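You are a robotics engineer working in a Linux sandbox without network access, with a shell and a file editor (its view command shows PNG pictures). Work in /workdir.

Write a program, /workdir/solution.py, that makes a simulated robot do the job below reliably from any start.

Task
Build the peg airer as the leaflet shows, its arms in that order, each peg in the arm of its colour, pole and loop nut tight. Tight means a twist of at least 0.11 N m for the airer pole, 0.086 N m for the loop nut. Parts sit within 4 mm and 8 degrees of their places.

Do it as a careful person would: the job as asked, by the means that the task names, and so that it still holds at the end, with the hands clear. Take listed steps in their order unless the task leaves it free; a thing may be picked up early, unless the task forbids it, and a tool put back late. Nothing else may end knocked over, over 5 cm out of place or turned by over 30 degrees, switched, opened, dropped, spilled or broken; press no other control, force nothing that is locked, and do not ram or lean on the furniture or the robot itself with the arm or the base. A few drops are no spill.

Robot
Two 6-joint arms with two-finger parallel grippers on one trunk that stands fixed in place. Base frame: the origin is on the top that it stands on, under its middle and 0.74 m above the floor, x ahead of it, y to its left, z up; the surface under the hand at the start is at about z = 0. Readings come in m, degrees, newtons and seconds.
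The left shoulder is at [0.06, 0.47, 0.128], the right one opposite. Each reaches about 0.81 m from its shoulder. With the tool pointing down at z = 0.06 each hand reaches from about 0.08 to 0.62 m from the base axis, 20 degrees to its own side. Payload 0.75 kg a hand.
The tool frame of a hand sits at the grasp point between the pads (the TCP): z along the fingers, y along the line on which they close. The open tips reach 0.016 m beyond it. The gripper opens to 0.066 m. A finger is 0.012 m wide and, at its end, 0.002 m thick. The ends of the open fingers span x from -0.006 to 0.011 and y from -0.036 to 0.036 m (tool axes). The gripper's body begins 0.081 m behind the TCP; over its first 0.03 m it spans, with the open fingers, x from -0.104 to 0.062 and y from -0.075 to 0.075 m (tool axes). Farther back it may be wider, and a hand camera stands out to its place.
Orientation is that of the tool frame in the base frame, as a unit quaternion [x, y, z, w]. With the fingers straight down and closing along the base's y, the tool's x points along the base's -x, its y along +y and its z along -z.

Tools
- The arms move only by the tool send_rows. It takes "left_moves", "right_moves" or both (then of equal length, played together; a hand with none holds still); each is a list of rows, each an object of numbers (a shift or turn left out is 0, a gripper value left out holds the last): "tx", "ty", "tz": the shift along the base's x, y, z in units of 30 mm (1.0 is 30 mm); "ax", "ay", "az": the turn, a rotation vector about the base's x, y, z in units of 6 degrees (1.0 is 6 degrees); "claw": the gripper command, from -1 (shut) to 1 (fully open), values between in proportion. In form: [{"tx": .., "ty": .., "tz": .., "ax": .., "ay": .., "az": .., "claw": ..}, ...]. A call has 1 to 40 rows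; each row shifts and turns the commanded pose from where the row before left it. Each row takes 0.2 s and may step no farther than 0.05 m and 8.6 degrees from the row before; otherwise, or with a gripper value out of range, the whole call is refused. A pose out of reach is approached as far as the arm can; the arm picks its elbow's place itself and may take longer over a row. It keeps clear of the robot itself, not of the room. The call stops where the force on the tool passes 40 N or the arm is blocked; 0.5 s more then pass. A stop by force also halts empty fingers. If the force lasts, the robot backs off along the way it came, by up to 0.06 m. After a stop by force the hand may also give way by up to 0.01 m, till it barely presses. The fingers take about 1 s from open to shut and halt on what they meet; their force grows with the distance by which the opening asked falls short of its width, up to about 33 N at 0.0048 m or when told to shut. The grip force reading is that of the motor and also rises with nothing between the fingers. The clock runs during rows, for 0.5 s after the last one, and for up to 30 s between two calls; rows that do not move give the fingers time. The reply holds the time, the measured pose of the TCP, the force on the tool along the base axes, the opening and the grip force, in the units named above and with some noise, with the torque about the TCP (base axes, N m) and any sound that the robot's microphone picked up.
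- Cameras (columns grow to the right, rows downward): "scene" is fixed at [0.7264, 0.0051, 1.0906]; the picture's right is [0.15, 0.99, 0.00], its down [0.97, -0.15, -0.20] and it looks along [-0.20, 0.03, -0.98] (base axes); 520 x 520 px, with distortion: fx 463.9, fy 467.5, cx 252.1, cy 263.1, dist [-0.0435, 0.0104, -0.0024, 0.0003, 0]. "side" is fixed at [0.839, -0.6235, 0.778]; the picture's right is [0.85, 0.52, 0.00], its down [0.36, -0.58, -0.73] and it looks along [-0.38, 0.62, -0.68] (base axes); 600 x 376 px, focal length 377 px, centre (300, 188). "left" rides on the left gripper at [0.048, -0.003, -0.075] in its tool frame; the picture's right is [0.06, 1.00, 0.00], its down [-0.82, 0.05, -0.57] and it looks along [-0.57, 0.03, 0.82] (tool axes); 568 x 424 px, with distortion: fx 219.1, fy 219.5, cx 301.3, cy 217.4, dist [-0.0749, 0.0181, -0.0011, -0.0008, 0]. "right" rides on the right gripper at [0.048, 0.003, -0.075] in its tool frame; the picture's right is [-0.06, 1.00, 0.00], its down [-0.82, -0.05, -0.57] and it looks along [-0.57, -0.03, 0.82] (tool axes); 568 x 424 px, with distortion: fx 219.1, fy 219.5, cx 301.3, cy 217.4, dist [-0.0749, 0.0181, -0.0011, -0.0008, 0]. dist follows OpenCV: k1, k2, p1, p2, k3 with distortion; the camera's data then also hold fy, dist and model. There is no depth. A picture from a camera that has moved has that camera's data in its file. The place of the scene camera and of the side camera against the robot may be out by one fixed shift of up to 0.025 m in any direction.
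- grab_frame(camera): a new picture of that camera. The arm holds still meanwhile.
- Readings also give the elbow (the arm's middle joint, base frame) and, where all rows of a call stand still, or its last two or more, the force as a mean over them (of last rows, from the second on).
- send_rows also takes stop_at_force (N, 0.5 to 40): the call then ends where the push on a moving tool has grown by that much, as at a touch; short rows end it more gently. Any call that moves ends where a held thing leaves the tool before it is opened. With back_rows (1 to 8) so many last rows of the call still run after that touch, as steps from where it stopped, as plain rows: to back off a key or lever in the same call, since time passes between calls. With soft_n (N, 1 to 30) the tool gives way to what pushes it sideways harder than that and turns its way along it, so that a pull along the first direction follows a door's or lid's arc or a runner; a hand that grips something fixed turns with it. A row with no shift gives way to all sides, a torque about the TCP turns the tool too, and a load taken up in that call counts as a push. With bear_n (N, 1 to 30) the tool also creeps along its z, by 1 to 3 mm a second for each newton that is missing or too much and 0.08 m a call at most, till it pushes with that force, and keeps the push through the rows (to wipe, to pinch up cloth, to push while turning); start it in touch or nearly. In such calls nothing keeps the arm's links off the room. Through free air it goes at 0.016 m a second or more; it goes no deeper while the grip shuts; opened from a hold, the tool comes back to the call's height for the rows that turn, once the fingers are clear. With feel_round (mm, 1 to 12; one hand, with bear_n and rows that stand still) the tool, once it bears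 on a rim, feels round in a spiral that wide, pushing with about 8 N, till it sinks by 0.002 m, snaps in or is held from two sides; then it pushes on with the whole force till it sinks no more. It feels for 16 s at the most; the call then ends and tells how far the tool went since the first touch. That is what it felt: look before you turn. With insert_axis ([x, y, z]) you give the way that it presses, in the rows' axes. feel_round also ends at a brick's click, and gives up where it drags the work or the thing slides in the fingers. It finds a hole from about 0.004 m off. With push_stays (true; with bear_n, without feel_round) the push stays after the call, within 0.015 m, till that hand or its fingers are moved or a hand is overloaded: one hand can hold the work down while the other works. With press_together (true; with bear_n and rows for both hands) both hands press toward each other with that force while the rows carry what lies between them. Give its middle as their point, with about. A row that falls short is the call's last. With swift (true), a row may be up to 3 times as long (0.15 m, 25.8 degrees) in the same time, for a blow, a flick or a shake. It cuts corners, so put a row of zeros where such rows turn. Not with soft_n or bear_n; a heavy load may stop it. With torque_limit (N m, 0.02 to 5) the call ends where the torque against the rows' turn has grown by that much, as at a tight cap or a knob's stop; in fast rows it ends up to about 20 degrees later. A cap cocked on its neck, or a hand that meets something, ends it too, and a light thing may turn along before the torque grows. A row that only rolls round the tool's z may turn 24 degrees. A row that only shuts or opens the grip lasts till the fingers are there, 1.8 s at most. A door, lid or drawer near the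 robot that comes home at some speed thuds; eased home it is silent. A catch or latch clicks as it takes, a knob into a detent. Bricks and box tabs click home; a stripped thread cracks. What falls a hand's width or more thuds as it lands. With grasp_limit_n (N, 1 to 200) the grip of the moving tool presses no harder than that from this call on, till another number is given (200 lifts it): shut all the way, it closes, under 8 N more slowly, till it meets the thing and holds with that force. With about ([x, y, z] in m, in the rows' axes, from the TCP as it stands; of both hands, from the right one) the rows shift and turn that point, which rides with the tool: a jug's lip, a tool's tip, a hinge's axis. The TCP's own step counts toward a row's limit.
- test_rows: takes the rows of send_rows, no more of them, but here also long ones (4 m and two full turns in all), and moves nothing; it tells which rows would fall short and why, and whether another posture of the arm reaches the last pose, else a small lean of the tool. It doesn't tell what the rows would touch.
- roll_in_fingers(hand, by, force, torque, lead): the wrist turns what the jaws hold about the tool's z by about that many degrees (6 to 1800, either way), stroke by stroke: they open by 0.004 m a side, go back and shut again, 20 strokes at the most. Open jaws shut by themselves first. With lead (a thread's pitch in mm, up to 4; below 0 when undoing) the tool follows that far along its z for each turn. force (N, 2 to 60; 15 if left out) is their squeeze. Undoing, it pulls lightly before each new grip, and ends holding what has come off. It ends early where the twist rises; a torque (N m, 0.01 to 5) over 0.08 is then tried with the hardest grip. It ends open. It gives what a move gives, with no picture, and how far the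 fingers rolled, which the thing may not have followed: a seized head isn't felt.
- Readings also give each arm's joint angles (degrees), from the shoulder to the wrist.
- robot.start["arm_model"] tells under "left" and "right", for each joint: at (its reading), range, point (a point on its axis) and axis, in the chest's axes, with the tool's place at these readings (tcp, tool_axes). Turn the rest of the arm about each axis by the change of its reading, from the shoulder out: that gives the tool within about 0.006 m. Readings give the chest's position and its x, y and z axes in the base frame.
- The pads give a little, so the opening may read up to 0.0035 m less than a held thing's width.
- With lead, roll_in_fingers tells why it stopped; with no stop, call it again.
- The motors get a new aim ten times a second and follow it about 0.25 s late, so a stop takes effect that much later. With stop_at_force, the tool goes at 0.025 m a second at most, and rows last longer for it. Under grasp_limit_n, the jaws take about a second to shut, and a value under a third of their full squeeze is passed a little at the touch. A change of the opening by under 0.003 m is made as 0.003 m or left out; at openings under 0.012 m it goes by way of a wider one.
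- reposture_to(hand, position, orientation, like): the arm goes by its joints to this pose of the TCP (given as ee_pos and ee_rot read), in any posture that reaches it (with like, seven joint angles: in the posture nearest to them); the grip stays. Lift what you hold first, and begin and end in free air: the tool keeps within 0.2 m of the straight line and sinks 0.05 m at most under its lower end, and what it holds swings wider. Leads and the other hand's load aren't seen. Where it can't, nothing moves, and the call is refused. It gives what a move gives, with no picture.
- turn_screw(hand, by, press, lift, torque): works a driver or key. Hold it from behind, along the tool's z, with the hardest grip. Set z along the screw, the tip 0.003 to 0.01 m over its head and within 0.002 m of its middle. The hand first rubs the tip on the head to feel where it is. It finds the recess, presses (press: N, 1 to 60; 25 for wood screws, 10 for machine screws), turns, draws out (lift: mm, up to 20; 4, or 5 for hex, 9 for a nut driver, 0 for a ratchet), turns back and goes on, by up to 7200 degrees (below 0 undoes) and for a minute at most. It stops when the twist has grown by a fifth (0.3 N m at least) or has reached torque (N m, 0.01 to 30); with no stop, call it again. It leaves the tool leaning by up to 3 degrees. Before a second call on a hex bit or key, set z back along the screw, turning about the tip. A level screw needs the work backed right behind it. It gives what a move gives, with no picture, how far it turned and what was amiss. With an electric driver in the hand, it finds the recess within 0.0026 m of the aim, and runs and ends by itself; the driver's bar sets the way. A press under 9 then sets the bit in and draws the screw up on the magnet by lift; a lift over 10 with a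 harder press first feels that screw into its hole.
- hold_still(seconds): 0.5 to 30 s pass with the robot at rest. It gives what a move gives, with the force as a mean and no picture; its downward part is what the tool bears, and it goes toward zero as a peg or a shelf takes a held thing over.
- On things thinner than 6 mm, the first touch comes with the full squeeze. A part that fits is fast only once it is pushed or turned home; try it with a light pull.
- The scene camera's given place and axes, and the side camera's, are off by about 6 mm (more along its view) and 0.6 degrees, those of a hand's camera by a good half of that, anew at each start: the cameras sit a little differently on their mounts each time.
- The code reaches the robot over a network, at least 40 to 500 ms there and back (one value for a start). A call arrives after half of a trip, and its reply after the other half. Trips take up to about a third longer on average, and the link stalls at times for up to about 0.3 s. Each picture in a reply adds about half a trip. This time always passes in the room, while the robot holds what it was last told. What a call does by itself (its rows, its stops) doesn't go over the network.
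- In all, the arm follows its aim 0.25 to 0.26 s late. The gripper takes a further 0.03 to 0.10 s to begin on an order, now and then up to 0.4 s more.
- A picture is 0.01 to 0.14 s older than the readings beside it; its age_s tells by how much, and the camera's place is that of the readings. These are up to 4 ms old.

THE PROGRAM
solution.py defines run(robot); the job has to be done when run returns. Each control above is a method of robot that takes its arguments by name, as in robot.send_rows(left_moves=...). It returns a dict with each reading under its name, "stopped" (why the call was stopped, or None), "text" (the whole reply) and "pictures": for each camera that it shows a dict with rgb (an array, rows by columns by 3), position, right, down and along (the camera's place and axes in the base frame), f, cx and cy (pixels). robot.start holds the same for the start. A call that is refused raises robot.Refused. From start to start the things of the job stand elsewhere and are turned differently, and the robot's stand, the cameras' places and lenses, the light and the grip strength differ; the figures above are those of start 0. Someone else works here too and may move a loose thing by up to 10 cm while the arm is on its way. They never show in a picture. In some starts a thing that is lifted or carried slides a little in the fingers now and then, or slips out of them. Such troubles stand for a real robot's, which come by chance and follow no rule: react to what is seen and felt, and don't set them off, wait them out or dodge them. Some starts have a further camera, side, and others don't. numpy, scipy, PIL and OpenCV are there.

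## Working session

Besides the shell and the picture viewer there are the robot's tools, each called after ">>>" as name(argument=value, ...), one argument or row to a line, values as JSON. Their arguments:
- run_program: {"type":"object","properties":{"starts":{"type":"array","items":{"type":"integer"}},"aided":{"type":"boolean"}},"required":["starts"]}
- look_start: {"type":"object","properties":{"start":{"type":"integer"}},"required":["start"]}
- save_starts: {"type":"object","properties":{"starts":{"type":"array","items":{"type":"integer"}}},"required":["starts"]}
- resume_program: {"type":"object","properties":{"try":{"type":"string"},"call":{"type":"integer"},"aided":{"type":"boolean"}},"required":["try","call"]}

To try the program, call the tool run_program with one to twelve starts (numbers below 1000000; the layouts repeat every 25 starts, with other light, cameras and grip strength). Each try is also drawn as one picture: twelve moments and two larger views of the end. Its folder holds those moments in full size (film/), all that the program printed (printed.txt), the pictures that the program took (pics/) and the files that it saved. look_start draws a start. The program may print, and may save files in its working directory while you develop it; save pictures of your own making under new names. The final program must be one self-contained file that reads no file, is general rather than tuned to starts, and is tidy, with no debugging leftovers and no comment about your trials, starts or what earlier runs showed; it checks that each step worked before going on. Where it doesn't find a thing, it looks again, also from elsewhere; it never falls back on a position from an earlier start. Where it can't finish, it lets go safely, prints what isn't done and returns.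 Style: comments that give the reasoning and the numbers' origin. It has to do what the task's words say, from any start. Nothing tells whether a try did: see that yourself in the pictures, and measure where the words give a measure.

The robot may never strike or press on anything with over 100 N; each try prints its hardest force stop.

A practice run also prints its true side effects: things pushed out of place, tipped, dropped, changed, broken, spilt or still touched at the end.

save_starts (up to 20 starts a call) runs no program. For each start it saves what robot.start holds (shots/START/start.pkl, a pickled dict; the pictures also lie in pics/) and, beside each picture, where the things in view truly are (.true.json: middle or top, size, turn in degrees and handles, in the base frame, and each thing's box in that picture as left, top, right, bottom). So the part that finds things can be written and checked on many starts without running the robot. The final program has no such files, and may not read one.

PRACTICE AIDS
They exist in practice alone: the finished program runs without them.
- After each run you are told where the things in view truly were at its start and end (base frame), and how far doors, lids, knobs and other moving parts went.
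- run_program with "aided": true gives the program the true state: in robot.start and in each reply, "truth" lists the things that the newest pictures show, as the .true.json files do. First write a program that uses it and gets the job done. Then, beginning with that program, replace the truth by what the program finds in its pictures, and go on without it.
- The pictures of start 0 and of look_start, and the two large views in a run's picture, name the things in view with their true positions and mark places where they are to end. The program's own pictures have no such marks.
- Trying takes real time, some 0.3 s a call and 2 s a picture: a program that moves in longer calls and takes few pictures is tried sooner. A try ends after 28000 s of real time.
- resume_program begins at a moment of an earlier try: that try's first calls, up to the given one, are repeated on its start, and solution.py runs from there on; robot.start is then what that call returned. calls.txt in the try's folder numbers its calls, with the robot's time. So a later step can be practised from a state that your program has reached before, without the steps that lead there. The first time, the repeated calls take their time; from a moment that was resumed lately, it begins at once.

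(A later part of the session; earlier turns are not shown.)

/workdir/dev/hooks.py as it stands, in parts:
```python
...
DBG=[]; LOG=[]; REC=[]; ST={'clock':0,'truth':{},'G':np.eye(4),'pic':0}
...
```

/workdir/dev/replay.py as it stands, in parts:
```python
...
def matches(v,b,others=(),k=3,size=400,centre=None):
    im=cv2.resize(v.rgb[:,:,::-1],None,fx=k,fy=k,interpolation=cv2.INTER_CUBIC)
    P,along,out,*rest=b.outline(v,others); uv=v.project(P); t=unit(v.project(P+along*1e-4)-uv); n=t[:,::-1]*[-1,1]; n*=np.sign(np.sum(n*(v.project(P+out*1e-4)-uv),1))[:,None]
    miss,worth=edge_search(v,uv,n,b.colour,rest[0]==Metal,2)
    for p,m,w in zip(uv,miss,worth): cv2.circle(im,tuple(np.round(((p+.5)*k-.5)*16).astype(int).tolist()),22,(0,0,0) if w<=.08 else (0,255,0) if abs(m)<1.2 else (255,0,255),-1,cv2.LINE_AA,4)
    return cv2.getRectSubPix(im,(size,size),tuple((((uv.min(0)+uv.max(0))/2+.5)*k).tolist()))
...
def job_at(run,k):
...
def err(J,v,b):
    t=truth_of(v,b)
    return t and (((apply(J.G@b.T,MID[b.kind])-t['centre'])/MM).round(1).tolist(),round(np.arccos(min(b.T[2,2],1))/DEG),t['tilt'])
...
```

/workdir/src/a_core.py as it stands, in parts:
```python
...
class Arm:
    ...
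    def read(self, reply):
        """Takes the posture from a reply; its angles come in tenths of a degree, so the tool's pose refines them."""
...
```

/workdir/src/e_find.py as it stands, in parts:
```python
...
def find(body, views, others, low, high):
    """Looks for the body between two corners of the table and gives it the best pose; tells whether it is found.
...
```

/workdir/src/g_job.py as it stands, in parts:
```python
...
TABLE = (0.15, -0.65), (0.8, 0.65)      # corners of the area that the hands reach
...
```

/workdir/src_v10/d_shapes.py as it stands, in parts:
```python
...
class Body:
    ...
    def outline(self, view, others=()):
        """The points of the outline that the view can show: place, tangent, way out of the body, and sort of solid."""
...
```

```bash
cd /workdir; for s in 508 418 109 117; do echo == $s; grep -E "TROUBLE|meet|direct .* arm|via .* arm|SEARCH|STOP|SOUND" runs/049_start$s/log.txt | cut -c1-150; done
```

```text
== 508
346 c220 p40 direct red arm 5.84 -30 (0.008, False) 0 False
372 c231 p41 STOP injected 
374 c234 p41 TROUBLE the red arm left the fingers
374 c234 p41 SEARCH red arm | err [1.0, -0.1, 0.7] tilt 93/92
409 c245 p45 direct red arm 5.49 0 (0.008, False) inf False
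436 c254 p46 meet right 2.25 [ 66.7 19.4 63.7 -64.1 63.3 -66.6] -24 100.0
460 c264 p48 meet left 5.99 [-41.1 15.5 70.4 -51.8 50.4 75.6] -34 13.0
554 c308 p55 direct yellow arm 6.92 -34 (0.008, False) 0 False
615 c349 p61 direct green arm 5.99 -34 (0.008, False) 0 False
637 c360 p62 STOP injected 
639 c363 p62 TROUBLE the green arm left the fingers
639 c363 p62 SEARCH green arm | err [0.5, 0.9, 0.3] tilt 91/90
665 c373 p66 direct green arm 3.62 0 (0.008, False) inf False
688 c381 p67 meet right 4.72 [ 62.6 14.2 71.3 -48.1 50.9 -49.2] -32 100.0
713 c392 p69 meet left 6.88 [-43.2 17.4 62.8 -37.6 55.2 62.7] -34 13.0
814 c442 p76 direct blue arm 5.51 -34 (0.008, False) 0 False
829 c450 p77 STOP injected 
832 c453 p77 TROUBLE the blue arm left the fingers
832 c453 p77 SEARCH blue arm | err [-0.9, 1.2, -0.9] tilt 84/85
864 c463 p81 direct blue arm 4.14 0 (0.008, False) inf False
891 c471 p82 meet right 4.56 [ 62.7 14.1 71.3 -48.2 51. -49.1] -32 100.0
915 c482 p84 meet left 6.95 [-43.1 17.3 63. -37.7 55.2 62.8] -34 13.0
1014 c530 p91 direct pink arm 5.6 -34 (0.008, False) 0 False
1032 c539 p92 STOP injected 
1035 c542 p92 TROUBLE the pink arm left the fingers
1035 c542 p92 SEARCH pink arm | err [0.4, 1.8, -0.5] tilt 91/87
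1066 c552 p96 direct pink arm 2.73 0 (0.008, False) inf False
1097 c565 p97 meet right 2.2 [ 66.9 19.2 63.8 -64.1 63.5 -66.5] -24 100.0
1118 c575 p99 meet left 7.4 [-41.2 15.6 70.3 -51.7 50.4 75.6] -34 13.0
== 418
202 c94 p29 STOP stopped in row 6 (left hand): the held thing left the tool; the commanded pose is now the measured one 
204 c97 p29 TROUBLE the white pole slid down to a thinner part
224 c114 p29 SEARCH white pole | err [-0.1, -0.2, 0.8] tilt 0/0
438 c257 p45 direct red arm 3.88 -22 (0.008, False) 0 False
463 c266 p46 STOP injected 
465 c269 p46 TROUBLE the red arm left the fingers
465 c269 p46 SEARCH red arm | err [-0.0, 1.2, -2.7] tilt 87/93
491 c279 p50 direct red arm 7.91 -32 (0.004, False) inf False
515 c286 p51 meet right 1.02 [ 68.5 10.2 77.8 -43. 49.7 -90.1] 0 100.0
541 c298 p53 meet left 4.98 [ -33.5 21.2 78.3 -101.4 56.2 56.1] -14 13.0
654 c361 p60 direct yellow arm 4.65 -22 (0.008, False) 0 False
724 c401 p66 direct green arm 5.51 -26 (0.008, False) 0 False
740 c409 p67 STOP injected 
743 c412 p67 TROUBLE the green arm left the fingers
743 c412 p67 SEARCH green arm | err [-0.1, 0.4, 0.3] tilt 0/0
768 c422 p71 direct green arm 7.21 -10 (0.008, False) 4 False
840 c461 p77 direct blue arm 4.05 -22 (0.008, False) 0 False
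857 c469 p78 STOP injected 
860 c472 p78 TROUBLE the blue arm left the fingers
860 c472 p78 SEARCH blue arm | err [-0.1, 0.0, 1.6] tilt 163/163
891 c482 p82 direct blue arm 5.4 -24 (0.008, False) inf False
922 c490 p83 meet right 2.28 [48. 7.9 76.4 -0.8 38.3 87. ] 40 100.0
946 c501 p85 meet left 5.02 [ -39.8 16.6 63.9 -46.4 55.7 -115.4] -30 13.0
1070 c573 p92 direct pink arm 4.33 -22 (0.008, False) 0 False
1088 c582 p93 STOP injected 
1091 c585 p93 TROUBLE the pink arm left the fingers
1091 c585 p93 SEARCH pink arm | err [17.7, -4.5, -2.3] tilt 87/87
1122 c595 p97 via pink arm [ 284. -327.4 6. ] 0.0 10.44 24 0.01 0.0 False
1172 c616 p99 direct pink arm 2.88 0 (0.008, False) inf False
1191 c624 p100 meet right 1.89 [48.5 7.9 82.8 22.3 41.4 -4. ] -24 100.0
1216 c636 p102 meet left 5.25 [-38.7 15.6 69.7 -59.9 50.5 78.4] -30 13.0
1240 c644 p104 TROUBLE the fingers missed the pink arm
1244 c647 p104 meet left 5.28 [-44.4 13.3 69.5 -33.2 40.8 17.2] -14 13.0
1273 c659 p106 TROUBLE the fingers missed the pink arm
1276 c661 p106 TROUBLE there is no safe place for the pink arm
1276 c661 p106 TROUBLE there is no safe place for the pink arm
1276 c661 p106 TROUBLE there is no safe place for the pink arm
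== 109
436 c256 p44 via red arm [ 320. -270.7 1. ] 0.99 6.91 -6 0.01 0 False
467 c268 p45 SOUND thud
467 c268 p45 STOP injected 
470 c271 p45 TROUBLE the red arm left the fingers
470 c271 p45 SEARCH red arm | err [0.0, 0.5, 2.9] tilt 96/90
508 c282 p49 direct red arm 4.76 0 (0.008, False) inf False
537 c291 p50 TROUBLE the red arm cannot be handed over
537 c291 p50 TROUBLE the red arm cannot be handed over
569 c300 p51 direct red arm 4.2 0 (0.008, False) inf False
580 c308 p52 meet right 2.21 [ 66.8 18.7 64.7 -65.3 66.5 -71.5] -24 100.0
604 c318 p54 meet left 3.06 [-40.2 15.3 70.3 -55.9 52.3 81.3] -30 13.0
702 c366 p61 direct yellow arm 5.27 -30 (0.008, False) 0 False
719 c375 p62 STOP injected 
722 c378 p62 TROUBLE the yellow arm left the fingers
722 c378 p62 SEARCH yellow arm | err [0.7, -0.4, 2.9] tilt 90/90
752 c388 p66 direct yellow arm 5.99 -8 (0.004, False) inf False
784 c397 p67 meet right 1.15 [42.4 13.7 69.5 21.4 44.9 46.3] 16 100.0
806 c408 p69 meet left 6.16 [-38.2 15. 77. -72. 50.6 -83.3] -34 13.0
894 c453 p76 direct green arm 4.81 -30 (0.008, False) 0 False
912 c461 p77 SOUND thud
912 c461 p77 STOP injected 
914 c464 p77 TROUBLE the green arm left the fingers
914 c464 p77 SEARCH green arm | err [-0.5, 1.2, 0.3] tilt 93/89
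952 c475 p81 direct green arm 3.9 -8 (0.008, False) inf False
972 c482 p82 meet right 1.19 [42.6 13.7 69.7 21.2 44.7 46.5] 16 100.0
993 c492 p84 meet left 6.13 [-38. 14.8 77.5 -72.3 50.7 -82.8] -34 13.0
1076 c538 p91 direct blue arm 4.49 -30 (0.008, False) 0 False
1095 c546 p92 STOP injected 
1098 c549 p92 TROUBLE the blue arm left the fingers
1098 c549 p92 SEARCH blue arm | err [-1.2, 0.7, -0.7] tilt 100/107
1130 c559 p96 direct blue arm 4.54 0 (0.008, False) inf False
1160 c568 p97 meet right 2.04 [ 46.8 11.1 74.8 5.6 36.6 -119.5] 24 100.0
1181 c579 p99 meet left 6.13 [-39.7 15.1 71.8 -56.9 52. -97.1] -34 13.0
1274 c627 p106 direct pink arm 4.77 -34 (0.008, False) 0 False
1279 c629 p107 SEARCH pink arm
== 117
472 c287 p50 direct red arm 4.44 -26 (0.008, False) 0 False
500 c300 p51 SOUND thud
500 c300 p51 STOP injected 
503 c303 p51 TROUBLE the red arm left the fingers
503 c303 p51 SEARCH red arm | err [-1.1, 0.8, -0.7] tilt 91/92
541 c314 p55 via red arm [ 330.4 -247.6 6. ] 0.0 8.18 32 0.01 0.0 False
586 c332 p57 direct red arm 4.23 0 (0.008, False) inf False
601 c341 p58 meet right 1.35 [ 61.3 9.8 81. -25.6 43.4 -119. ] -16 100.0
629 c354 p60 meet left 5.4 [-35.8 21.3 66.2 -70.1 60. 62.1] -30 13.0
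724 c403 p67 direct yellow arm 4.85 -26 (0.008, False) 0 False
739 c412 p68 STOP injected 
742 c415 p68 TROUBLE the yellow arm left the fingers
742 c415 p68 SEARCH yellow arm | err [0.3, 1.0, 1.2] tilt 0/0
781 c426 p72 direct yellow arm 7.61 -22 (0.008, False) 0 False
858 c472 p78 direct green arm 4.66 -26 (0.008, False) 0 False
873 c480 p79 STOP injected 
876 c483 p79 TROUBLE the green arm left the fingers
876 c483 p79 SEARCH green arm | err [0.5, 1.1, 0.3] tilt 0/0
912 c494 p83 direct green arm 8.46 -14 (0.008, False) 4 False
984 c532 p89 direct blue arm 4.33 -26 (0.008, False) 0 False
998 c540 p90 STOP injected 
1001 c543 p90 TROUBLE the blue arm left the fingers
1001 c543 p90 SEARCH blue arm | err [-0.4, 0.7, -1.8] tilt 11/12
1031 c553 p94 direct blue arm 11.48 -18 (0.004, False) 4 False
1118 c598 p100 direct pink arm 4.44 -26 (0.008, False) 0 False
```

```bash
cd /workdir && awk '$1>=1088' runs/049_start418/log.txt | cut -c1-190 | head -50; echo; for s in 508 109; do grep -A7 "meet" runs/049_start$s/log.txt | grep -E "refit|grip" | cut -c1-150 | head -24; done
```

```text
1088 c582 p93 STOP injected 
1091 c585 p93 TROUBLE the pink arm left the fingers
1091 c585 p93 mount pink arm
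1091 c585 p93 SEARCH pink arm | err [17.7, -4.5, -2.3] tilt 87/87
1122 c595 p97 refit grey arm tray 0.83  384 [ 0.17 -0.2 0.09 0.03 -0.02 -0.06] | err [0.6, -1.0, 0.5] tilt 0/0
1122 c595 p97 refit grey parts tray 0.81  84 [ 0.12 0.3 0.01 -0. 0. 0.01]
1122 c595 p97 via pink arm [ 284. -327.4 6. ] 0.0 10.44 24 0.01 0.0 False
1141 c597 p98 refit pink arm 0.6  57 [ 0.4 3.3 0.1 0.6 -0.1 0.7] | err [18.6, -1.2, -2.6] tilt 87/87
1151 c604 p98 settle 5 [ 0.7 -0.3 2.5]
1152 c605 p98 grip pink arm 13.3
1164 c609 p99 refit pink arm 0.75 [18, 11, 8] 27 [-1.6 0.3 -1.5 0.1 -2.9 0.1] | err [-16.8, -4.4, -0.2] tilt 90/91
1168 c612 p99 seat 2 [-981.7] [[0.9, 1.8, -981.7, 0.0]] floor -989.46
1172 c616 p99 direct pink arm 2.88 0 (0.008, False) inf False
1183 c619 p100 refit pink arm 0.61  89 [-0.8 1.5 -0.1 -3.4 0.3 -0.7] | err [-17.4, -1.0, 5.5] tilt 89/90
1187 c621 p100 settle 0 [0. 0.2 1.4]
1188 c622 p100 grip pink arm 13.3
1191 c624 p100 meet right 1.89 [48.5 7.9 82.8 22.3 41.4 -4. ] -24 100.0
1198 c626 p101 refit pink arm 0.49 [23, 2, 20] 75 [-0. 0.4 0.5 -0. 2.5 0.3] | err [-13.8, 7.8, 8.9] tilt 111/69
1203 c628 p102 refit pink arm 0.19  95 [ 0.8 2.2 -0. -0.1 -0.1 1. ] | err [-13.8, 7.8, 8.9] tilt 111/69
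1209 c632 p102 settle 2 [ 0.59 -0.63 -0.64]
1210 c633 p102 grip pink arm 11.1
1216 c636 p102 meet left 5.25 [-38.7 15.6 69.7 -59.9 50.5 78.4] -30 13.0
1229 c639 p103 refit pink arm 0.49 [15, 12, 8] 46 [ 0.5 -0.1 -0.4 0. 1.9 -0.2] | err [0.3, 18.3, 1.4] tilt 93/89
1235 c641 p104 refit pink arm 0.37  103 [-0. -0.2 3.5 -0. -1.4 0.4] | err [0.1, 13.5, 1.3] tilt 94/89
1238 c643 p104 settle 0 [ 0.2 -0.6 -1.5]
1240 c644 p104 TROUBLE the fingers missed the pink arm
1244 c647 p104 mount pink arm
1244 c647 p104 meet left 5.28 [-44.4 13.3 69.5 -33.2 40.8 17.2] -14 13.0
1257 c650 p105 refit pink arm 0.55 [11, 12, 0] 51 [ 0.7 0.3 1.4 -0.5 -11. 1. ] | err [-4.4, 9.0, -0.3] tilt 85/84
1265 c653 p106 refit pink arm 0.43  100 [ 1. 1.5 0.9 -0. -0.4 -0.3] | err [-4.6, 7.5, 1.0] tilt 85/84
1272 c658 p106 settle 3 [ 0.92 -0.26 0.34]
1273 c659 p106 TROUBLE the fingers missed the pink arm
1276 c661 p106 TROUBLE there is no safe place for the pink arm
1276 c661 p106 TROUBLE there is no safe place for the pink arm
1276 c661 p106 TROUBLE there is no safe place for the pink arm
1313 c662 p106 Traceback (most recent call last): File "solution.py", line 2434, in run try: plain_run(rec) ~~~~~~~~~^^^^^ File "solution.py", line 2334, in run job.finish() ~~~~~~~~~~^^ Fil

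445 c256 p47 refit red arm 0.85  76 [-0.52 0.31 -0.63 0.09 0.34 0.25] | err [-0.2, 0.4, -0.2] tilt 128/128
451 c258 p48 refit red arm 0.9  93 [-0.4 -0.2 4.3 0.1 -0.5 -0.8] | err [0.3, 3.2, 2.8] tilt 128/128
457 c262 p48 grip red arm 11.0
482 c268 p49 refit red arm 0.84  53 [-1.3 -0. 1.6 0.1 -3.2 -0.2] | err [0.1, 1.5, -0.5] tilt 87/88
487 c270 p50 refit red arm 0.86  103 [-0.8 0.5 2.3 -0.1 -2.1 -0.2] | err [-0.1, -2.7, -0.8] tilt 89/88
492 c273 p50 grip red arm 11.0
511 c279 p51 refit red arm 0.91  48 [-1.6 0.3 0. 0. 5.3 0.1] | err [-0.2, -0.6, 1.6] tilt 5/4
511 c279 p51 refit white hub 0.94  79 [-0.51 0.39 0.01 -0. 0. -0. ] | err [0.0, 0.1, -0.6] tilt 0/0
513 c281 p52 refit red arm 0.85  48 [-1.2 0.3 0.1 0.1 5.1 0.1] | err [-0.3, -0.1, 1.6] tilt 1/1
696 c383 p68 refit green arm 0.85  70 [-0.12 0.28 -0.04 0.12 0.96 0.28] | err [-1.0, 0.1, 1.0] tilt 147/146
703 c385 p69 refit green arm 0.79  97 [ 0.4 -0.2 4.2 0.5 -0.4 -0.8] | err [0.0, 2.2, 3.4] tilt 147/146
709 c389 p69 grip green arm 11.0
735 c396 p70 refit green arm 0.78 [34, 16, 12] 54 [-1.1 -0. 2.2 0.2 -0.6 -0.2] | err [-0.9, 1.9, 0.8] tilt 89/90
740 c398 p71 refit green arm 0.83  104 [ 0.1 -0.1 1.1 -0. -1.6 -0.1] | err [-0.8, -0.8, 1.2] tilt 91/90
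746 c402 p71 grip green arm 11.0
767 c409 p72 refit green arm 0.88  37 [-0.14 0.33 -0.39 0.05 -0.4 0.07] | err [-0.9, -0.5, 1.8] tilt 1/1
767 c409 p72 refit white hub 0.89  59 [-0.87 -0.7 -0.01 -0. -0. 0.14] | err [0.1, -0.0, -0.6] tilt 0/1
769 c411 p73 refit green arm 0.88  36 [-0.1 0.32 -0.34 0.06 -0.52 0.04] | err [0.0, -0.7, 2.0] tilt 1/2
897 c473 p83 refit blue arm 0.81  70 [-0.1 0.4 -1.6 0.1 0.3 0.3] | err [-1.0, 0.4, -0.2] tilt 146/147
905 c475 p84 refit blue arm 0.82  97 [ 0.5 -0.5 3.9 0. -0.7 -1.5] | err [0.7, 2.2, 2.7] tilt 147/147
910 c479 p84 grip blue arm 11.7
936 c486 p85 refit blue arm 0.67 [27, 5, 3] 53 [ 0.2 0.2 1.1 -0.2 0.6 0.4] | err [0.1, 1.4, 0.7] tilt 90/91
942 c488 p86 refit blue arm 0.78  103 [-0.9 0.1 2. -0.1 -1.4 0.2] | err [0.1, -1.8, -0.1] tilt 92/91
946 c491 p86 grip blue arm 11.0
589 c310 p53 refit red arm 0.8 [56, 52, 46] 89 [-0.51 0.23 0.16 0.16 0.93 -0.4 ] | err [1.6, -0.4, -2.3] tilt 128/128
595 c312 p54 refit red arm 0.84  97 [-0.7 3.7 4.9 0.1 -0.3 1.1] | err [-0.5, 2.6, 2.2] tilt 128/128
601 c316 p54 grip red arm 10.9
626 c322 p55 refit red arm 0.91  50 [-0. 0.3 1.3 0.2 -1. -0.4] | err [0.5, 1.0, -0.1] tilt 89/91
632 c324 p56 refit red arm 0.85  104 [ 1. 0.4 0.6 -0. -2. -0. ] | err [-0.2, -1.5, 1.1] tilt 91/91
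636 c327 p56 grip red arm 10.9
656 c333 p57 refit red arm 0.8  61 [ 0.63 0.43 0.66 0.07 0.81 -0.01] | err [1.2, -0.8, -0.2] tilt 1/1
656 c333 p57 refit white hub 0.94  84 [ 0.77 0.29 -0. -0. 0. -0. ] | err [1.4, -0.8, -0.6] tilt 0/0
657 c335 p58 refit red arm 0.79 [40, 17, 4] 63 [0.64 0.42 0.63 0.1 0.83 0. ] | err [1.0, -1.1, -0.1] tilt 0/0
791 c399 p68 refit yellow arm 0.84  32 [ 0.1 0.6 1.3 0. -1.1 0.1] | err [-0.3, 1.4, -0.2] tilt 147/147
796 c401 p69 refit yellow arm 0.85  121 [ 1.4 1.8 3.2 0.1 -0.7 1.5] | err [-1.8, 3.0, 2.3] tilt 147/147
802 c405 p69 grip yellow arm 10.9
820 c411 p70 refit yellow arm 0.82  109 [ 0.8 0.2 1. -0.3 0.1 0. ] | err [-0.8, 1.4, 2.1] tilt 90/91
825 c413 p71 refit yellow arm 0.82  109 [-1.5 -0. 0.5 0.8 -1.5 -0.1] | err [-0.5, -0.6, 0.9] tilt 91/91
830 c416 p71 grip yellow arm 10.9
850 c422 p72 refit yellow arm 0.88  46 [ 0.17 0.34 -0.06 0.16 0.59 -0.12] | err [0.8, -0.7, 0.5] tilt 1/1
850 c422 p72 refit white hub 0.88  72 [-0.9 -0.8 -0. -0. -0. -1.8] | err [0.5, -0.9, -0.6] tilt 0/2
851 c424 p73 refit yellow arm 0.88  46 [ 0.07 0.34 -0.04 0.16 0.46 -0.13] | err [1.5, -0.8, -0.9] tilt 0/0
979 c484 p83 refit green arm 0.83  30 [-0.38 0.36 -0.58 0.09 0.26 -0.21] | err [1.6, 0.6, -1.4] tilt 146/146
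984 c486 p84 refit green arm 0.8  121 [ 3. 2.5 2.3 0.1 -1. 0.5] | err [-1.9, 1.4, 0.4] tilt 147/146
988 c489 p84 grip green arm 10.9
1007 c495 p85 refit green arm 0.83  108 [ 0.58 0.26 -0.53 0.01 0.47 0.07] | err [-0.4, 0.8, 1.6] tilt 89/91
1012 c497 p86 refit green arm 0.81  105 [-1.5 -0.2 0.5 -0.1 -1.5 -0.1] | err [0.2, -1.1, 0.5] tilt 91/91
1019 c502 p86 grip green arm 10.9
```

```bash
cd /workdir && cat dev/replay.py; cat dev/over.py; sed -n 26,145p src/e_find.py
```

```text
exec(open('/workdir/dev/off.py').read())
from pics import pictures
def trace(run):
    "per call: dict(n,name,q,aim,T(nominal),rows,reply)"
    f,R=pickle.load(open(f'runs/{run}/rec.pkl','rb'))[:2]
    A={n:Arm(None,n,f) for n in ('left','right')}; C={n:a.nominal(a.q) for n,a in A.items()}; out=[None]
    for n,k,r in R:
        name=k.get('hand') or k.get('camera') or ('left' if 'left_moves' in k else 'right'); a=A[name]; rows=k.get(name+'_moves',[])
        if n=='reposture_to': C[name]=frame(k['position'],Rotation.from_quat(k['orientation']).as_matrix())
        for w in rows:
            g=lambda *s:np.array([w.get(x,0) for x in s]); C[name]=frame(C[name][:3,3]+g('tx','ty','tz')*.03,Rotation.from_rotvec(g('ax','ay','az')*6*DEG).as_matrix()@C[name][:3,:3])
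        if n!='grab_frame': a.read(r)
        out.append(dict(n=n,name=name,q=a.q,aim=a.joints(C[name],.6058),T=a.nominal(a.q),rows=rows,r=r,w=a.width))
    return out
def show(O,i,j):
    for k in range(i,j+1):
        o=O[k]
        if o['n']=='grab_frame': print(k,'pic'); continue
        print(k,f"{o['r']['clock']:.1f}",len(o['rows']),((o['T']-O[j]['T'])[:3,3]/MM).round(1),'dq',(o['q']-O[j]['q']).round(2)[:5],'aim-q',None if o['aim'] is None else (o['aim']-o['q']).round(2)[:5],round(o['w']/MM,1))
    print('q',O[j]['q'].round())
def views_of(run):
    "all views of a recorded run (index = picture number), with truth in the robot's calibrated frame"
    f,R=pickle.load(open(f'runs/{run}/rec.pkl','rb'))[:2]; F=pictures(run); rd=lambda b:cv2.imdecode(b,1)[:,:,::-1]
    A={n:Arm(None,n,f) for n in ('left','right')}
    for i,n in enumerate(A): View(A[n],dict(f['pictures'][n],rgb=rd(F[i])))
    V=[None]
    for c,(n,k,r) in enumerate(R):
        name=k.get('hand') or k.get('camera') or ('left' if 'left_moves' in k else 'right')
        if n=='grab_frame':
            v=View(A[name],dict(r['pictures'][name],rgb=rd(F[len(V)+1]))); v.truth={t['name']:t for t in r.get('truth',())}; v.call=c+1; v.k=len(V); V.append(v)
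        else: A[name].read(r)
    for a,c in zip(A.values(),pickle.load(open(f'runs/{run}/snap.pkl','rb'))[-1]['cal']): a.cal=c
    for v in V[1:]: v.place()
    return V
MID={'parts tray':(0,0,.037),'arm tray':(0,0,.012),'arm':(.068,0,.016),'peg':(0,0,.038),'foot':(0,0,.016),'hub':(0,0,.0185),'disc':(0,0,.006),'nut':(0,0,.025),'pole':(0,0,.076)}
def true_body(t,G):
    k=t['name'].split()[-1]; c={'foot':'slate','disc':'slate','hub':'white','nut':'white','pole':'white'}.get(k,t['name'].split()[0])
    if k in MID: return Body(k,c,G@frame(t['centre'],rz(t['yaw']-18*(k=='hub')))@frame(-np.array(MID[k])))
def truth_frame(run,V):
    cf=f'cache/{run}.G'
    if not os.path.exists(cf):
        T={}; [T.update(v.truth) for v in V[1:25]]; P=[];Q=[]
        for n in ('airer foot','airer hub','red airer arm','blue airer arm','loop nut'):
            b=true_body(T[n],np.eye(4)); c=b.T[:2,3]; find(b,V[1:25],[],c-.04,c+.04); P.append(T[n]['centre']); Q.append(apply(b.T,MID[b.kind]))
        pickle.dump(rigid(np.array(P),np.array(Q)),open(cf,'wb'))
    return pickle.load(open(cf,'rb'))
def full_runs(): return sorted(d[5:-8] for d in glob.glob('runs/0[3-9]*/rec.pkl'))
def matches(v,b,others=(),k=3,size=400,centre=None):
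    im=cv2.resize(v.rgb[:,:,::-1],None,fx=k,fy=k,interpolation=cv2.INTER_CUBIC)
    P,along,out,*rest=b.outline(v,others); uv=v.project(P); t=unit(v.project(P+along*1e-4)-uv); n=t[:,::-1]*[-1,1]; n*=np.sign(np.sum(n*(v.project(P+out*1e-4)-uv),1))[:,None]
    miss,worth=edge_search(v,uv,n,b.colour,rest[0]==Metal,2)
    for p,m,w in zip(uv,miss,worth): cv2.circle(im,tuple(np.round(((p+.5)*k-.5)*16).astype(int).tolist()),22,(0,0,0) if w<=.08 else (0,255,0) if abs(m)<1.2 else (255,0,255),-1,cv2.LINE_AA,4)
    return cv2.getRectSubPix(im,(size,size),tuple((((uv.min(0)+uv.max(0))/2+.5)*k).tolist()))
def history(run,*names):
    f,R=pickle.load(open(f'runs/{run}/rec.pkl','rb'))[:2]; p=0; last={}
    for c,(n,k,r) in enumerate(R):
        if n!='grab_frame': continue
        p+=1
        for t in r.get('truth',()):
            if any(x in t['name'] for x in names):
                s=np.r_[t['centre'],t['tilt']/2000]; o=last.get(t['name'])
                if o is None or abs(s-o[0]).max()>.0025: print('p',None if o is None else o[1],p,'c',c+1,t['name'],t['centre'],t['yaw'],t['tilt'])
                last[t['name']]=s,p
_RUNS={}
def job_at(run,k):
    "the Job as it was when picture k was taken, and that view"
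    if run not in _RUNS: _RUNS.clear(); _RUNS[run]=views_of(run),pickle.load(open(f'runs/{run}/snap.pkl','rb')),pickle.load(open(f'runs/{run}/rec.pkl','rb'))[0]
    V,S,f=_RUNS[run]; s=S[k-1]; v=V[k]
    class R: start=f
    J=Job(R); B={str(b):b for b in [J.foot,J.disc,J.hub,J.pole,J.nut,*J.trays,*J.bars,*J.pegs,Body('leaflet','paper')]}
    J.places.update({p:frame(R=rz(72*i))@frame([o,0,h]) for P,o,h in ((J.bars,POCKET,.116),(J.pegs,POCKET+RING,.0835)) for i,p in enumerate(P)})
    for kind,c,T in s['things']: b=B[f'{c} {kind}']; b.T=T; J.scene.things.append(b)
    J.built=[B[n] for n in s['built']]; J.loose={B[n] for n in s['loose']}; J.leaflet=B['paper leaflet']
    if 'places' in s: J.places={B[n]:T for n,T in s['places'].items()}
    J.arms=[J.left,J.right]=sorted({w.arm for w in V[1:25]},key=lambda a:a.name); a=v.arm; a.q=v.q; a.width=v.width; a.load=B.get(s['load']); a.gripped=a.held=s['gripped']
    if a.load: a.grip=GRIPS[a.load.kind][0]
    J.look=lambda arm:v; J.B=B; J.by=s['by']; J.G=s['G']; J.V=V
    return J,v
def truth_of(v,b): return next((t for n,t in v.truth.items() if n.endswith(b.kind) and (b.colour not in COLOURS or b.colour in n)),None)
def err(J,v,b):
    t=truth_of(v,b)
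    return t and (((apply(J.G@b.T,MID[b.kind])-t['centre'])/MM).round(1).tolist(),round(np.arccos(min(b.T[2,2],1))/DEG),t['tilt'])
def snaps(run): return pickle.load(open(f'runs/{run}/snap.pkl','rb'))
spy=lambda *a:0
def both(v,B,others,c,k=2.5,size=330):
    im=cv2.resize(v.rgb[:,:,::-1],None,fx=k,fy=k,interpolation=cv2.INTER_CUBIC)
    for b,col in zip(B,((0,0,0),(255,255,255))):
        for p in v.project(b.outline(v,others)[0]): cv2.circle(im,tuple(np.round(((p+.5)*k-.5)*16).astype(int).tolist()),22,col,-1,cv2.LINE_AA,4)
    return cv2.getRectSubPix(im,(size,size),tuple(((v.project(c)+.5)*k).tolist()))
def relight(v,k,cast=(1,1,1),blur=0):
    lin=(v.rgb/255.)**2.2
    if blur: lin=cv2.GaussianBlur(lin,(0,0),blur)
    v.rgb=np.uint8(np.clip(lin*k*np.array(cast),0,1)**(1/2.2)*255+.5)
    dark=v.rgb[(v.clear==0)&(v.rgb.max(2)<110)&(v.rgb.max(2)>20)].mean(0)
    v.gain=np.float32((dark.mean()*np.array([1.04,1,.98])/dark)**.85); v.smooth=cv2.GaussianBlur(v.rgb,(0,0),.6)
exec(open('/workdir/dev/replay.py').read())
note=lambda *a:0
note_fit=lambda *a:0
run=sys.argv[1]; I=[]
for k in map(int,sys.argv[2:]):
    J,v=job_at(run,k); im=v.rgb[:,:,::-1].copy(); a=v.arm
    if a.load: a.load.T=a.tool()@a.held
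    for b in J.built+([a.load] if a.load else []):
        for p in v.project(b.outline(v,J.scene.things)[0]): cv2.circle(im,tuple(np.round(p*16).astype(int).tolist()),20,(0,0,0) if b is not a.load else (0,255,0),-1,cv2.LINE_AA,4)
    cv2.putText(im,str(k),(5,20),0,.7,(0,0,255),2); I.append(im)
while len(I)%2: I.append(0*I[0])
cv2.imwrite('v/a.png',np.vstack([np.hstack(I[i:i+2]) for i in range(0,len(I),2)]))
def layers(body, views, others, ground):
    """A function of height: how much of the body's colour the views agree on, over each ground cell.

    Only at a thing's true height do views from different places agree. The leaflet's drawings and known things of the
    same colour are masked out, and views from over 0.4 m away count for little.
    """
    images = []
    for view in views:
        clear = np.float32(view.clear)
        for other in others:
            if other is not body and (other.colour == body.colour or other.kind == 'leaflet'):
                C = apply(inv(view.T) @ other.T, other.points)
                C = C[C[:, 2] > 0.03]
                if len(C) > 2:
                    hull = cv2.convexHull(np.int32(view.pixels(C)))
                    cv2.polylines(cv2.fillConvexPoly(clear, hull, 0), [hull], True, 0, 5)
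        images.append(np.dstack([likeness(body.colour, view.balanced(view.smooth)) * clear, clear]))

    @functools.cache
    def layer(height):
        total = np.full(ground.shape[:2] + (2,), [0, 0.15])
        for view, image in zip(views, images):
            C = apply(inv(view.T), ground + Z * height)
            total += sample(image, view.pixels(C)) * ((C[..., 2] > 0.03) / (1 + (norm(C) / 0.4) ** 6))[..., None]
        return np.float32(total[..., 0] / total[..., 1])
    return layer


def grown(cells):
    """Each level of cells, widened by three cells all round."""
    return np.array([cv2.dilate(level, cv2.getStructuringElement(cv2.MORPH_ELLIPSE, (7, 7))) for level in cells])


def slices(body, pose):
    """Level slices through a resting body as matched filters: positive in it, negative in a band round it."""
    extent = apply(pose, np.concatenate([solid.edges(X + Z)[0] for solid in body.drawn]))
    n = int(norm(extent[:, :2]).max() / CELL) + 5
    heights = np.arange(2 * MM, extent[:, 2].max(), 7 * MM)
    z, x, y = np.meshgrid(heights, *[np.arange(-n, n + 1) * CELL] * 2, indexing='ij')
    P = apply(inv(pose), np.stack([x, y, z], -1))
    inside = np.zeros(z.shape, np.float32)
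    for solid in body.drawn:
        inside[solid.distance(P) < 0] = not isinstance(solid, Pocket)
    band = grown(inside) * (1 - np.maximum.accumulate(inside))
    inside *= grown(band)
    return [(h, level) for h, level in zip(heights, inside / inside.sum() - 0.8 * band / band.sum()) if level.any()], n


def find(body, views, others, low, high):
    """Looks for the body between two corners of the table and gives it the best pose; tells whether it is found.

    For each way of resting, the three best matches by colour are fitted by their outline in the nearest views.
    """
    x, y = np.meshgrid(np.arange(low[0], high[0], CELL), np.arange(low[1], high[1], CELL), indexing='ij')
    ground = np.dstack([x, y, 0 * x])
    layer = layers(body, views, others, ground)
    top, found = 0.08, [(0, 0, body.T)]
    for fallen, (pose, turns, tilt) in enumerate(RESTS[body.kind]):
        filters, n = slices(body, pose)
        turners = [cv2.getRotationMatrix2D((n, n), turn, 1) for turn in turns]
        scores = np.array([sum(cv2.filter2D(layer(h), -1, cv2.warpAffine(level, M, level.shape),
                                            borderType=cv2.BORDER_REPLICATE) for h, level in filters) for M in turners])
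        top = max(top, scores.max())
        for _ in range(3):
            k, i, j = np.unravel_index(scores.argmax(), scores.shape)
            score, body.T = scores[k, i, j], frame(ground[i, j], rz(turns[k])) @ pose
            if score < 0.6 * top:
                break
            scores[:, norm(ground - ground[i, j]) < 0.02] = -1
            near = sorted((view for view in views if len(body.outline(view, others)[0]) > 12),
                          key=lambda view: norm(view.T[:3, 3] - body.T[:3, 3]))[:7]
            support, _ = fit([body], near, (8, 8, 3 if tilt else 0, tilt, tilt, 8), others)
            if tilt > 1:
                support, _ = fit([body], near, (8,) * 6, others, frame(apply(body.T, body.points.mean(0))))
            sunk = apply(body.T, body.points)[:, 2].min() < -5 * MM
            # Glare and labels are white, too, so white parts need the best outline, above all where they may tilt.
            needed = 0.6 + 0.1 * (tilt > 1) if body.colour == 'white' else 0.35 if score > 0.4 else 0.5
            if not sunk and support > needed:
                found.append((support + 0.6 * score - 0.1 * bool(fallen), support, body.T))
            DBG.append((round(float(score), 2), round(float(support), 2)))
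        _, support, body.T = max(found, key=first)
        if support > 0.78 and not fallen:
            break
    return support > 0


def read_leaflet(points, views):
    """The leaflet as a body, and the bars' colours in its figure from above, anticlockwise; None if it isn't seen.

    The sheet leans at 60 degrees in front of the trunk, and its plane is the one that the features there lie in.
    """
    normal, offset = main_plane(points[(abs(points - [0.2, 0, 0.16]) < [0.2, 0.35, 0.13]).all(1)], 60)
    across = unit(np.cross(Z, normal))
    sheet = frame(X * offset / normal[0], np.c_[across, np.cross(normal, across), normal])
    # Flatten its lowest 110 mm, at a pixel a millimetre and with the paper made white, from the three sharpest views.
    x, y = np.meshgrid(np.arange(-350, 351), np.arange(110))
    pages, sharpness = [], []
    for view in views:
        C = apply(inv(view.T) @ sheet, np.dstack([x, y, 0 * x]) * MM)
        uv = view.pixels(C)
        seen = view.shows(uv) & (C[..., 2] > 0)
        page = np.float32(np.log(view.colours(uv) + 5))
        pages.append(page - cv2.blur(cv2.dilate(cv2.blur(page, (5, 5)), np.ones((41, 41))), (21, 21)))
        sharpness.append(seen * (view.T[:3, 3] @ normal - offset) / norm(C) ** 2)
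    page = np.median(np.take_along_axis(np.array(pages), np.argsort(sharpness, 0)[-3:, ..., None], 0), 0)
    # The figure is a star: a dark disc of 16 mm radius, with five spokes from 20 to 38 mm out.
    x, y = np.meshgrid(*[np.arange(-39, 40)] * 2)
    out, turn = np.hypot(x, y), np.arctan2(y, x) / DEG + 90
    spokes = (abs(wrap(turn, 72)) * DEG * out < 3) & (abs(out - 29) < 9)
    match = cv2.matchTemplate(np.float32(-page.mean(2)), np.float32(spokes * 0.6 + (out < 16)), cv2.TM_CCOEFF_NORMED)
    _, score, _, (i, j) = cv2.minMaxLoc(match)
    inks = [page[j:j + 79, i:i + 79][spokes & (abs(wrap(turn - 72 * k)) < 36)].mean(0) for k in range(5)]
    # The five inks average out to about grey, so taking their mean off removes any cast that is left.
    hues = np.array([bearing([r - g, g - b]) for r, g, b in inks - np.mean(inks, 0)])
    order = min(itertools.permutations(COLOURS), key=lambda order: norm(wrap(hues - [HUES[c][0] for c in order])))
    note('leaflet', score, j, hues, order)
    if score < 0.6:
        return None, None
    # The star is printed 133 mm to the right of the sheet's middle.
    return Body('leaflet', 'paper', sheet @ frame(X * (i + 39 - 350 - 133) * MM)), order
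```

```bash
cd /workdir && cat > /tmp/t37.py <<'E'
exec(open('/workdir/dev/replay.py').read())
note=lambda *a:0
J,v=job_at('049_start418',94); V=J.V; b=J.B['pink arm']
ok=find(b,V[94:98],J.scene.things,*TABLE); print(ok,err(J,V[94],b),DBG)
I=[matches(V[k],b,J.scene.things,k=3,size=440) for k in (94,95,96,97,98) if len(b.outline(V[k],J.scene.things)[0])>5]
while len(I)<6: I.append(0*I[0])
cv2.imwrite('v/a.png',np.vstack([np.hstack(I[:3]),np.hstack(I[3:])]))
E
python3 /tmp/t37.py; sed -n 150,252p src/d_shapes.py
```

```text
True ([17.7, -4.5, -2.4], 87, 87) [(0.42, 0.23), (0.41, 0.38), (0.38, 0.37), (0.41, 0.53), (0.41, 0.56), (0.4, 0.56), (0.51, 0.68), (0.48, 0.43), (0.48, 0.36), (0.49, 0.69), (0.47, 0.42), (0.47, 0.59), (0.45, 0.49), (0.45, 0.53), (0.41, 0.53)]

    def __str__(self):
        return f'{self.colour} {self.kind}'

    def distance(self, P):
        P = apply(inv(self.T), P)
        return np.min([solid.distance(P) for solid in self.solids], 0)

    def outline(self, view, others=()):
        """The points of the outline that the view can show: place, tangent, way out of the body, and sort of solid."""
        eye, R = view.T[:3, 3], self.T[:3, :3]
        edges = [solid.edges(apply(inv(self.T), eye)) for solid in self.drawn]
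        sort = np.repeat([type(solid) for solid in self.drawn], [len(edge[0]) for edge in edges])
        P, along, a, b = [column @ R.T for column in joined(edges)]
        P += self.T[:3, 3]
        sight = unit(eye - P)
        out = unit(np.cross(along, sight))
        out *= np.sign(np.sum(out * (a + b), 1))[:, None]
        keep = (np.sum(a * sight, 1) * np.sum(b * sight, 1) < 0) & view.shows(view.project(P))
        # Metal mirrors what is round it, so its edges only count from close by, or where it lies flat.
        keep &= (sort != Metal) | (norm(eye - P) < 0.09) | (R[2, 2] < 0.5)
        P, along, out, sight, sort = [column[keep] for column in (P, along, out, sight, sort)]
        # Walk along the ray just beside each point: it must not run into the body itself, nor into another body in
        # front, nor into one of the same colour behind.
        mouth = sort == Pocket
        beside = (P + 0.3 * MM * np.where(mouth[:, None], R[:, 2], out))[:, None]
        ray, long_ray = [sight[:, None] * steps[:, None] * MM
                         for steps in (np.r_[0:4, 4:40:3, 40:160:6], np.r_[4:40:3, 40:250:6])]
        keep = (self.distance(beside + ray).min(1) > 0) & (mouth | (self.distance(beside - ray).min(1) > 0))
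        near = [other for other in others if other is not self and norm(other.T[:3, 3] - self.T[:3, 3]) < 0.25]
        for other in near:
            keep &= other.distance(beside + long_ray).min(1) > 0
        alike = np.array([other.colour == self.colour for other in near])
        if alike.any():
            shaded = np.array([np.sum(np.cumsum(other.distance(beside - 1.4 * ray) < 0, 1) > 0, 1) for other in near])
            keep &= mouth | (shaded.max(0) == 0) | ~alike[shaded.argmax(0)]
        return P[keep], along[keep], out[keep], sort[keep]


def edge_search(view, uv, normal, colour, metal, reach):
    """How many pixels out along each normal the body's true edge lies, and how sure that is, from 0 to 1.

    An edge is a peak in the change of colour, near where it is expected, at which the body's colour fades outward.
    """
    steps = np.arange(-reach - 2, reach + 2.1, 0.5)
    line = uv[:, None] + normal[:, None] * steps[:, None]
    profile = np.mean([view.colours(line + k * normal[:, None, ::-1] * [-1, 1]) for k in (-1, 0, 1)], 0)
    change = norm(profile[:, 2:] - profile[:, :-2])[:, 2:-2]
    # White in the hand's shadow may be darker than its background, and then shows by being grey.
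    like = np.array([likeness(look, profile, graded=True) for look in (colour, 'grey')[:1 + (colour == 'white')]])
    before, here, after, steps = change[:, :-2], change[:, 1:-1], change[:, 2:], steps[4:-4]
    fading = np.where(metal[:, None], 0.5, np.clip(like[..., :-8] - like[..., 8:], 0, 1).max(0))
    worth = (here >= before) * (here > after) * here / (here + 10) * fading
    pick = np.arange(len(uv)), (worth * np.exp(-0.5 * (steps / reach) ** 2)).argmax(1)
    # A parabola through the peak gives the fraction of a pixel.
    bulge = np.maximum(2 * here - before - after, 1e-6)
    # A face that is burnt out spreads over its edge by about a pixel, the more so the brighter its background.
    bloom = 1.4 * burnt(profile[:, :-8][pick]) * (profile[:, 8:][pick].mean(1) / 255) ** 2
    return steps[pick[1]] + 0.25 * np.clip((after - before) / bulge, -1, 1)[pick] - bloom, worth[pick]


def fit(bodies, views, spread, others=(), pivot=None, reaches=(8, 5, 3, 2)):
    """Moves the bodies, as one, till their outlines lie on edges in the views, looking ever fewer pixels far.

    The spread says how far they may be off along (mm) and about (degrees) the pivot's axes. Returns the support, which
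    is the share of outline points that found an edge, and their number; five more are counted as not found, so that a
    scrap of outline proves little.
    """
    starts = [body.T for body in bodies]
    pivot = frame(starts[0][:3, 3]) if pivot is None else pivot
    spread = np.array(spread) * np.repeat([MM, DEG], 3)
    x, wider = np.zeros(6), collections.Counter()
    for reach in reaches:
        rows, misses, worths = [np.zeros((0, 6))], [[]], [[]]
        for body, view in itertools.product(bodies, views):
            P, along, out, sort = body.outline(view, others)
            if len(P) < 5:
                continue
            uv = view.project(P)
            slope = (view.project(P[:, None] + np.eye(3) * 1e-4) - uv[:, None]) / 1e-4
            normal = unit(np.einsum('ni,nij->nj', along, slope))[:, ::-1] * [-1, 1]
            pull = np.einsum('nij,nj->ni', slope, normal)
            side = np.sign(np.sum(pull * out, 1))[:, None]
            # What a clip's edges all miss by is its turn, not its place.
            clip, before = sort == Clip, wider[body, view]
            uv += normal * side * clip[:, None] * before
            miss, worth = edge_search(view, uv, normal * side, body.colour, sort == Metal, reach)
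            most = 2 * MM * norm(pull).mean()
            wider[body, view] = np.clip(before + (clip * worth) @ miss / (clip @ worth + 0.2), -most, most)
            miss -= clip * (wider[body, view] - before)
            rows.append(side * np.c_[pull @ pivot[:3, :3], np.cross(P - pivot[:3, 3], pull) @ pivot[:3, :3]] * spread)
            misses.append(miss)
            worths.append(worth)
        J, miss, worth = np.concatenate(rows), np.concatenate(misses), np.concatenate(worths)
        # Least squares in units of the spread, reweighted so that stray edges count for little.
        step = np.zeros(6)
        for _ in range(5):
            weight = worth / (1 + ((miss - J @ step) / (reach / 4)) ** 2)
            step = np.linalg.solve(J.T @ (J * weight[:, None]) + 2 * np.eye(6), J.T @ (weight * miss) - 2 * x)
        x += step
        for body, start in zip(bodies, starts):
            body.T = pivot @ twist(x * spread) @ inv(pivot) @ start
    return np.sum((abs(miss - J @ step) < 1.2) & (worth > 0.08)) / (len(miss) + 5), len(miss) + 5
```

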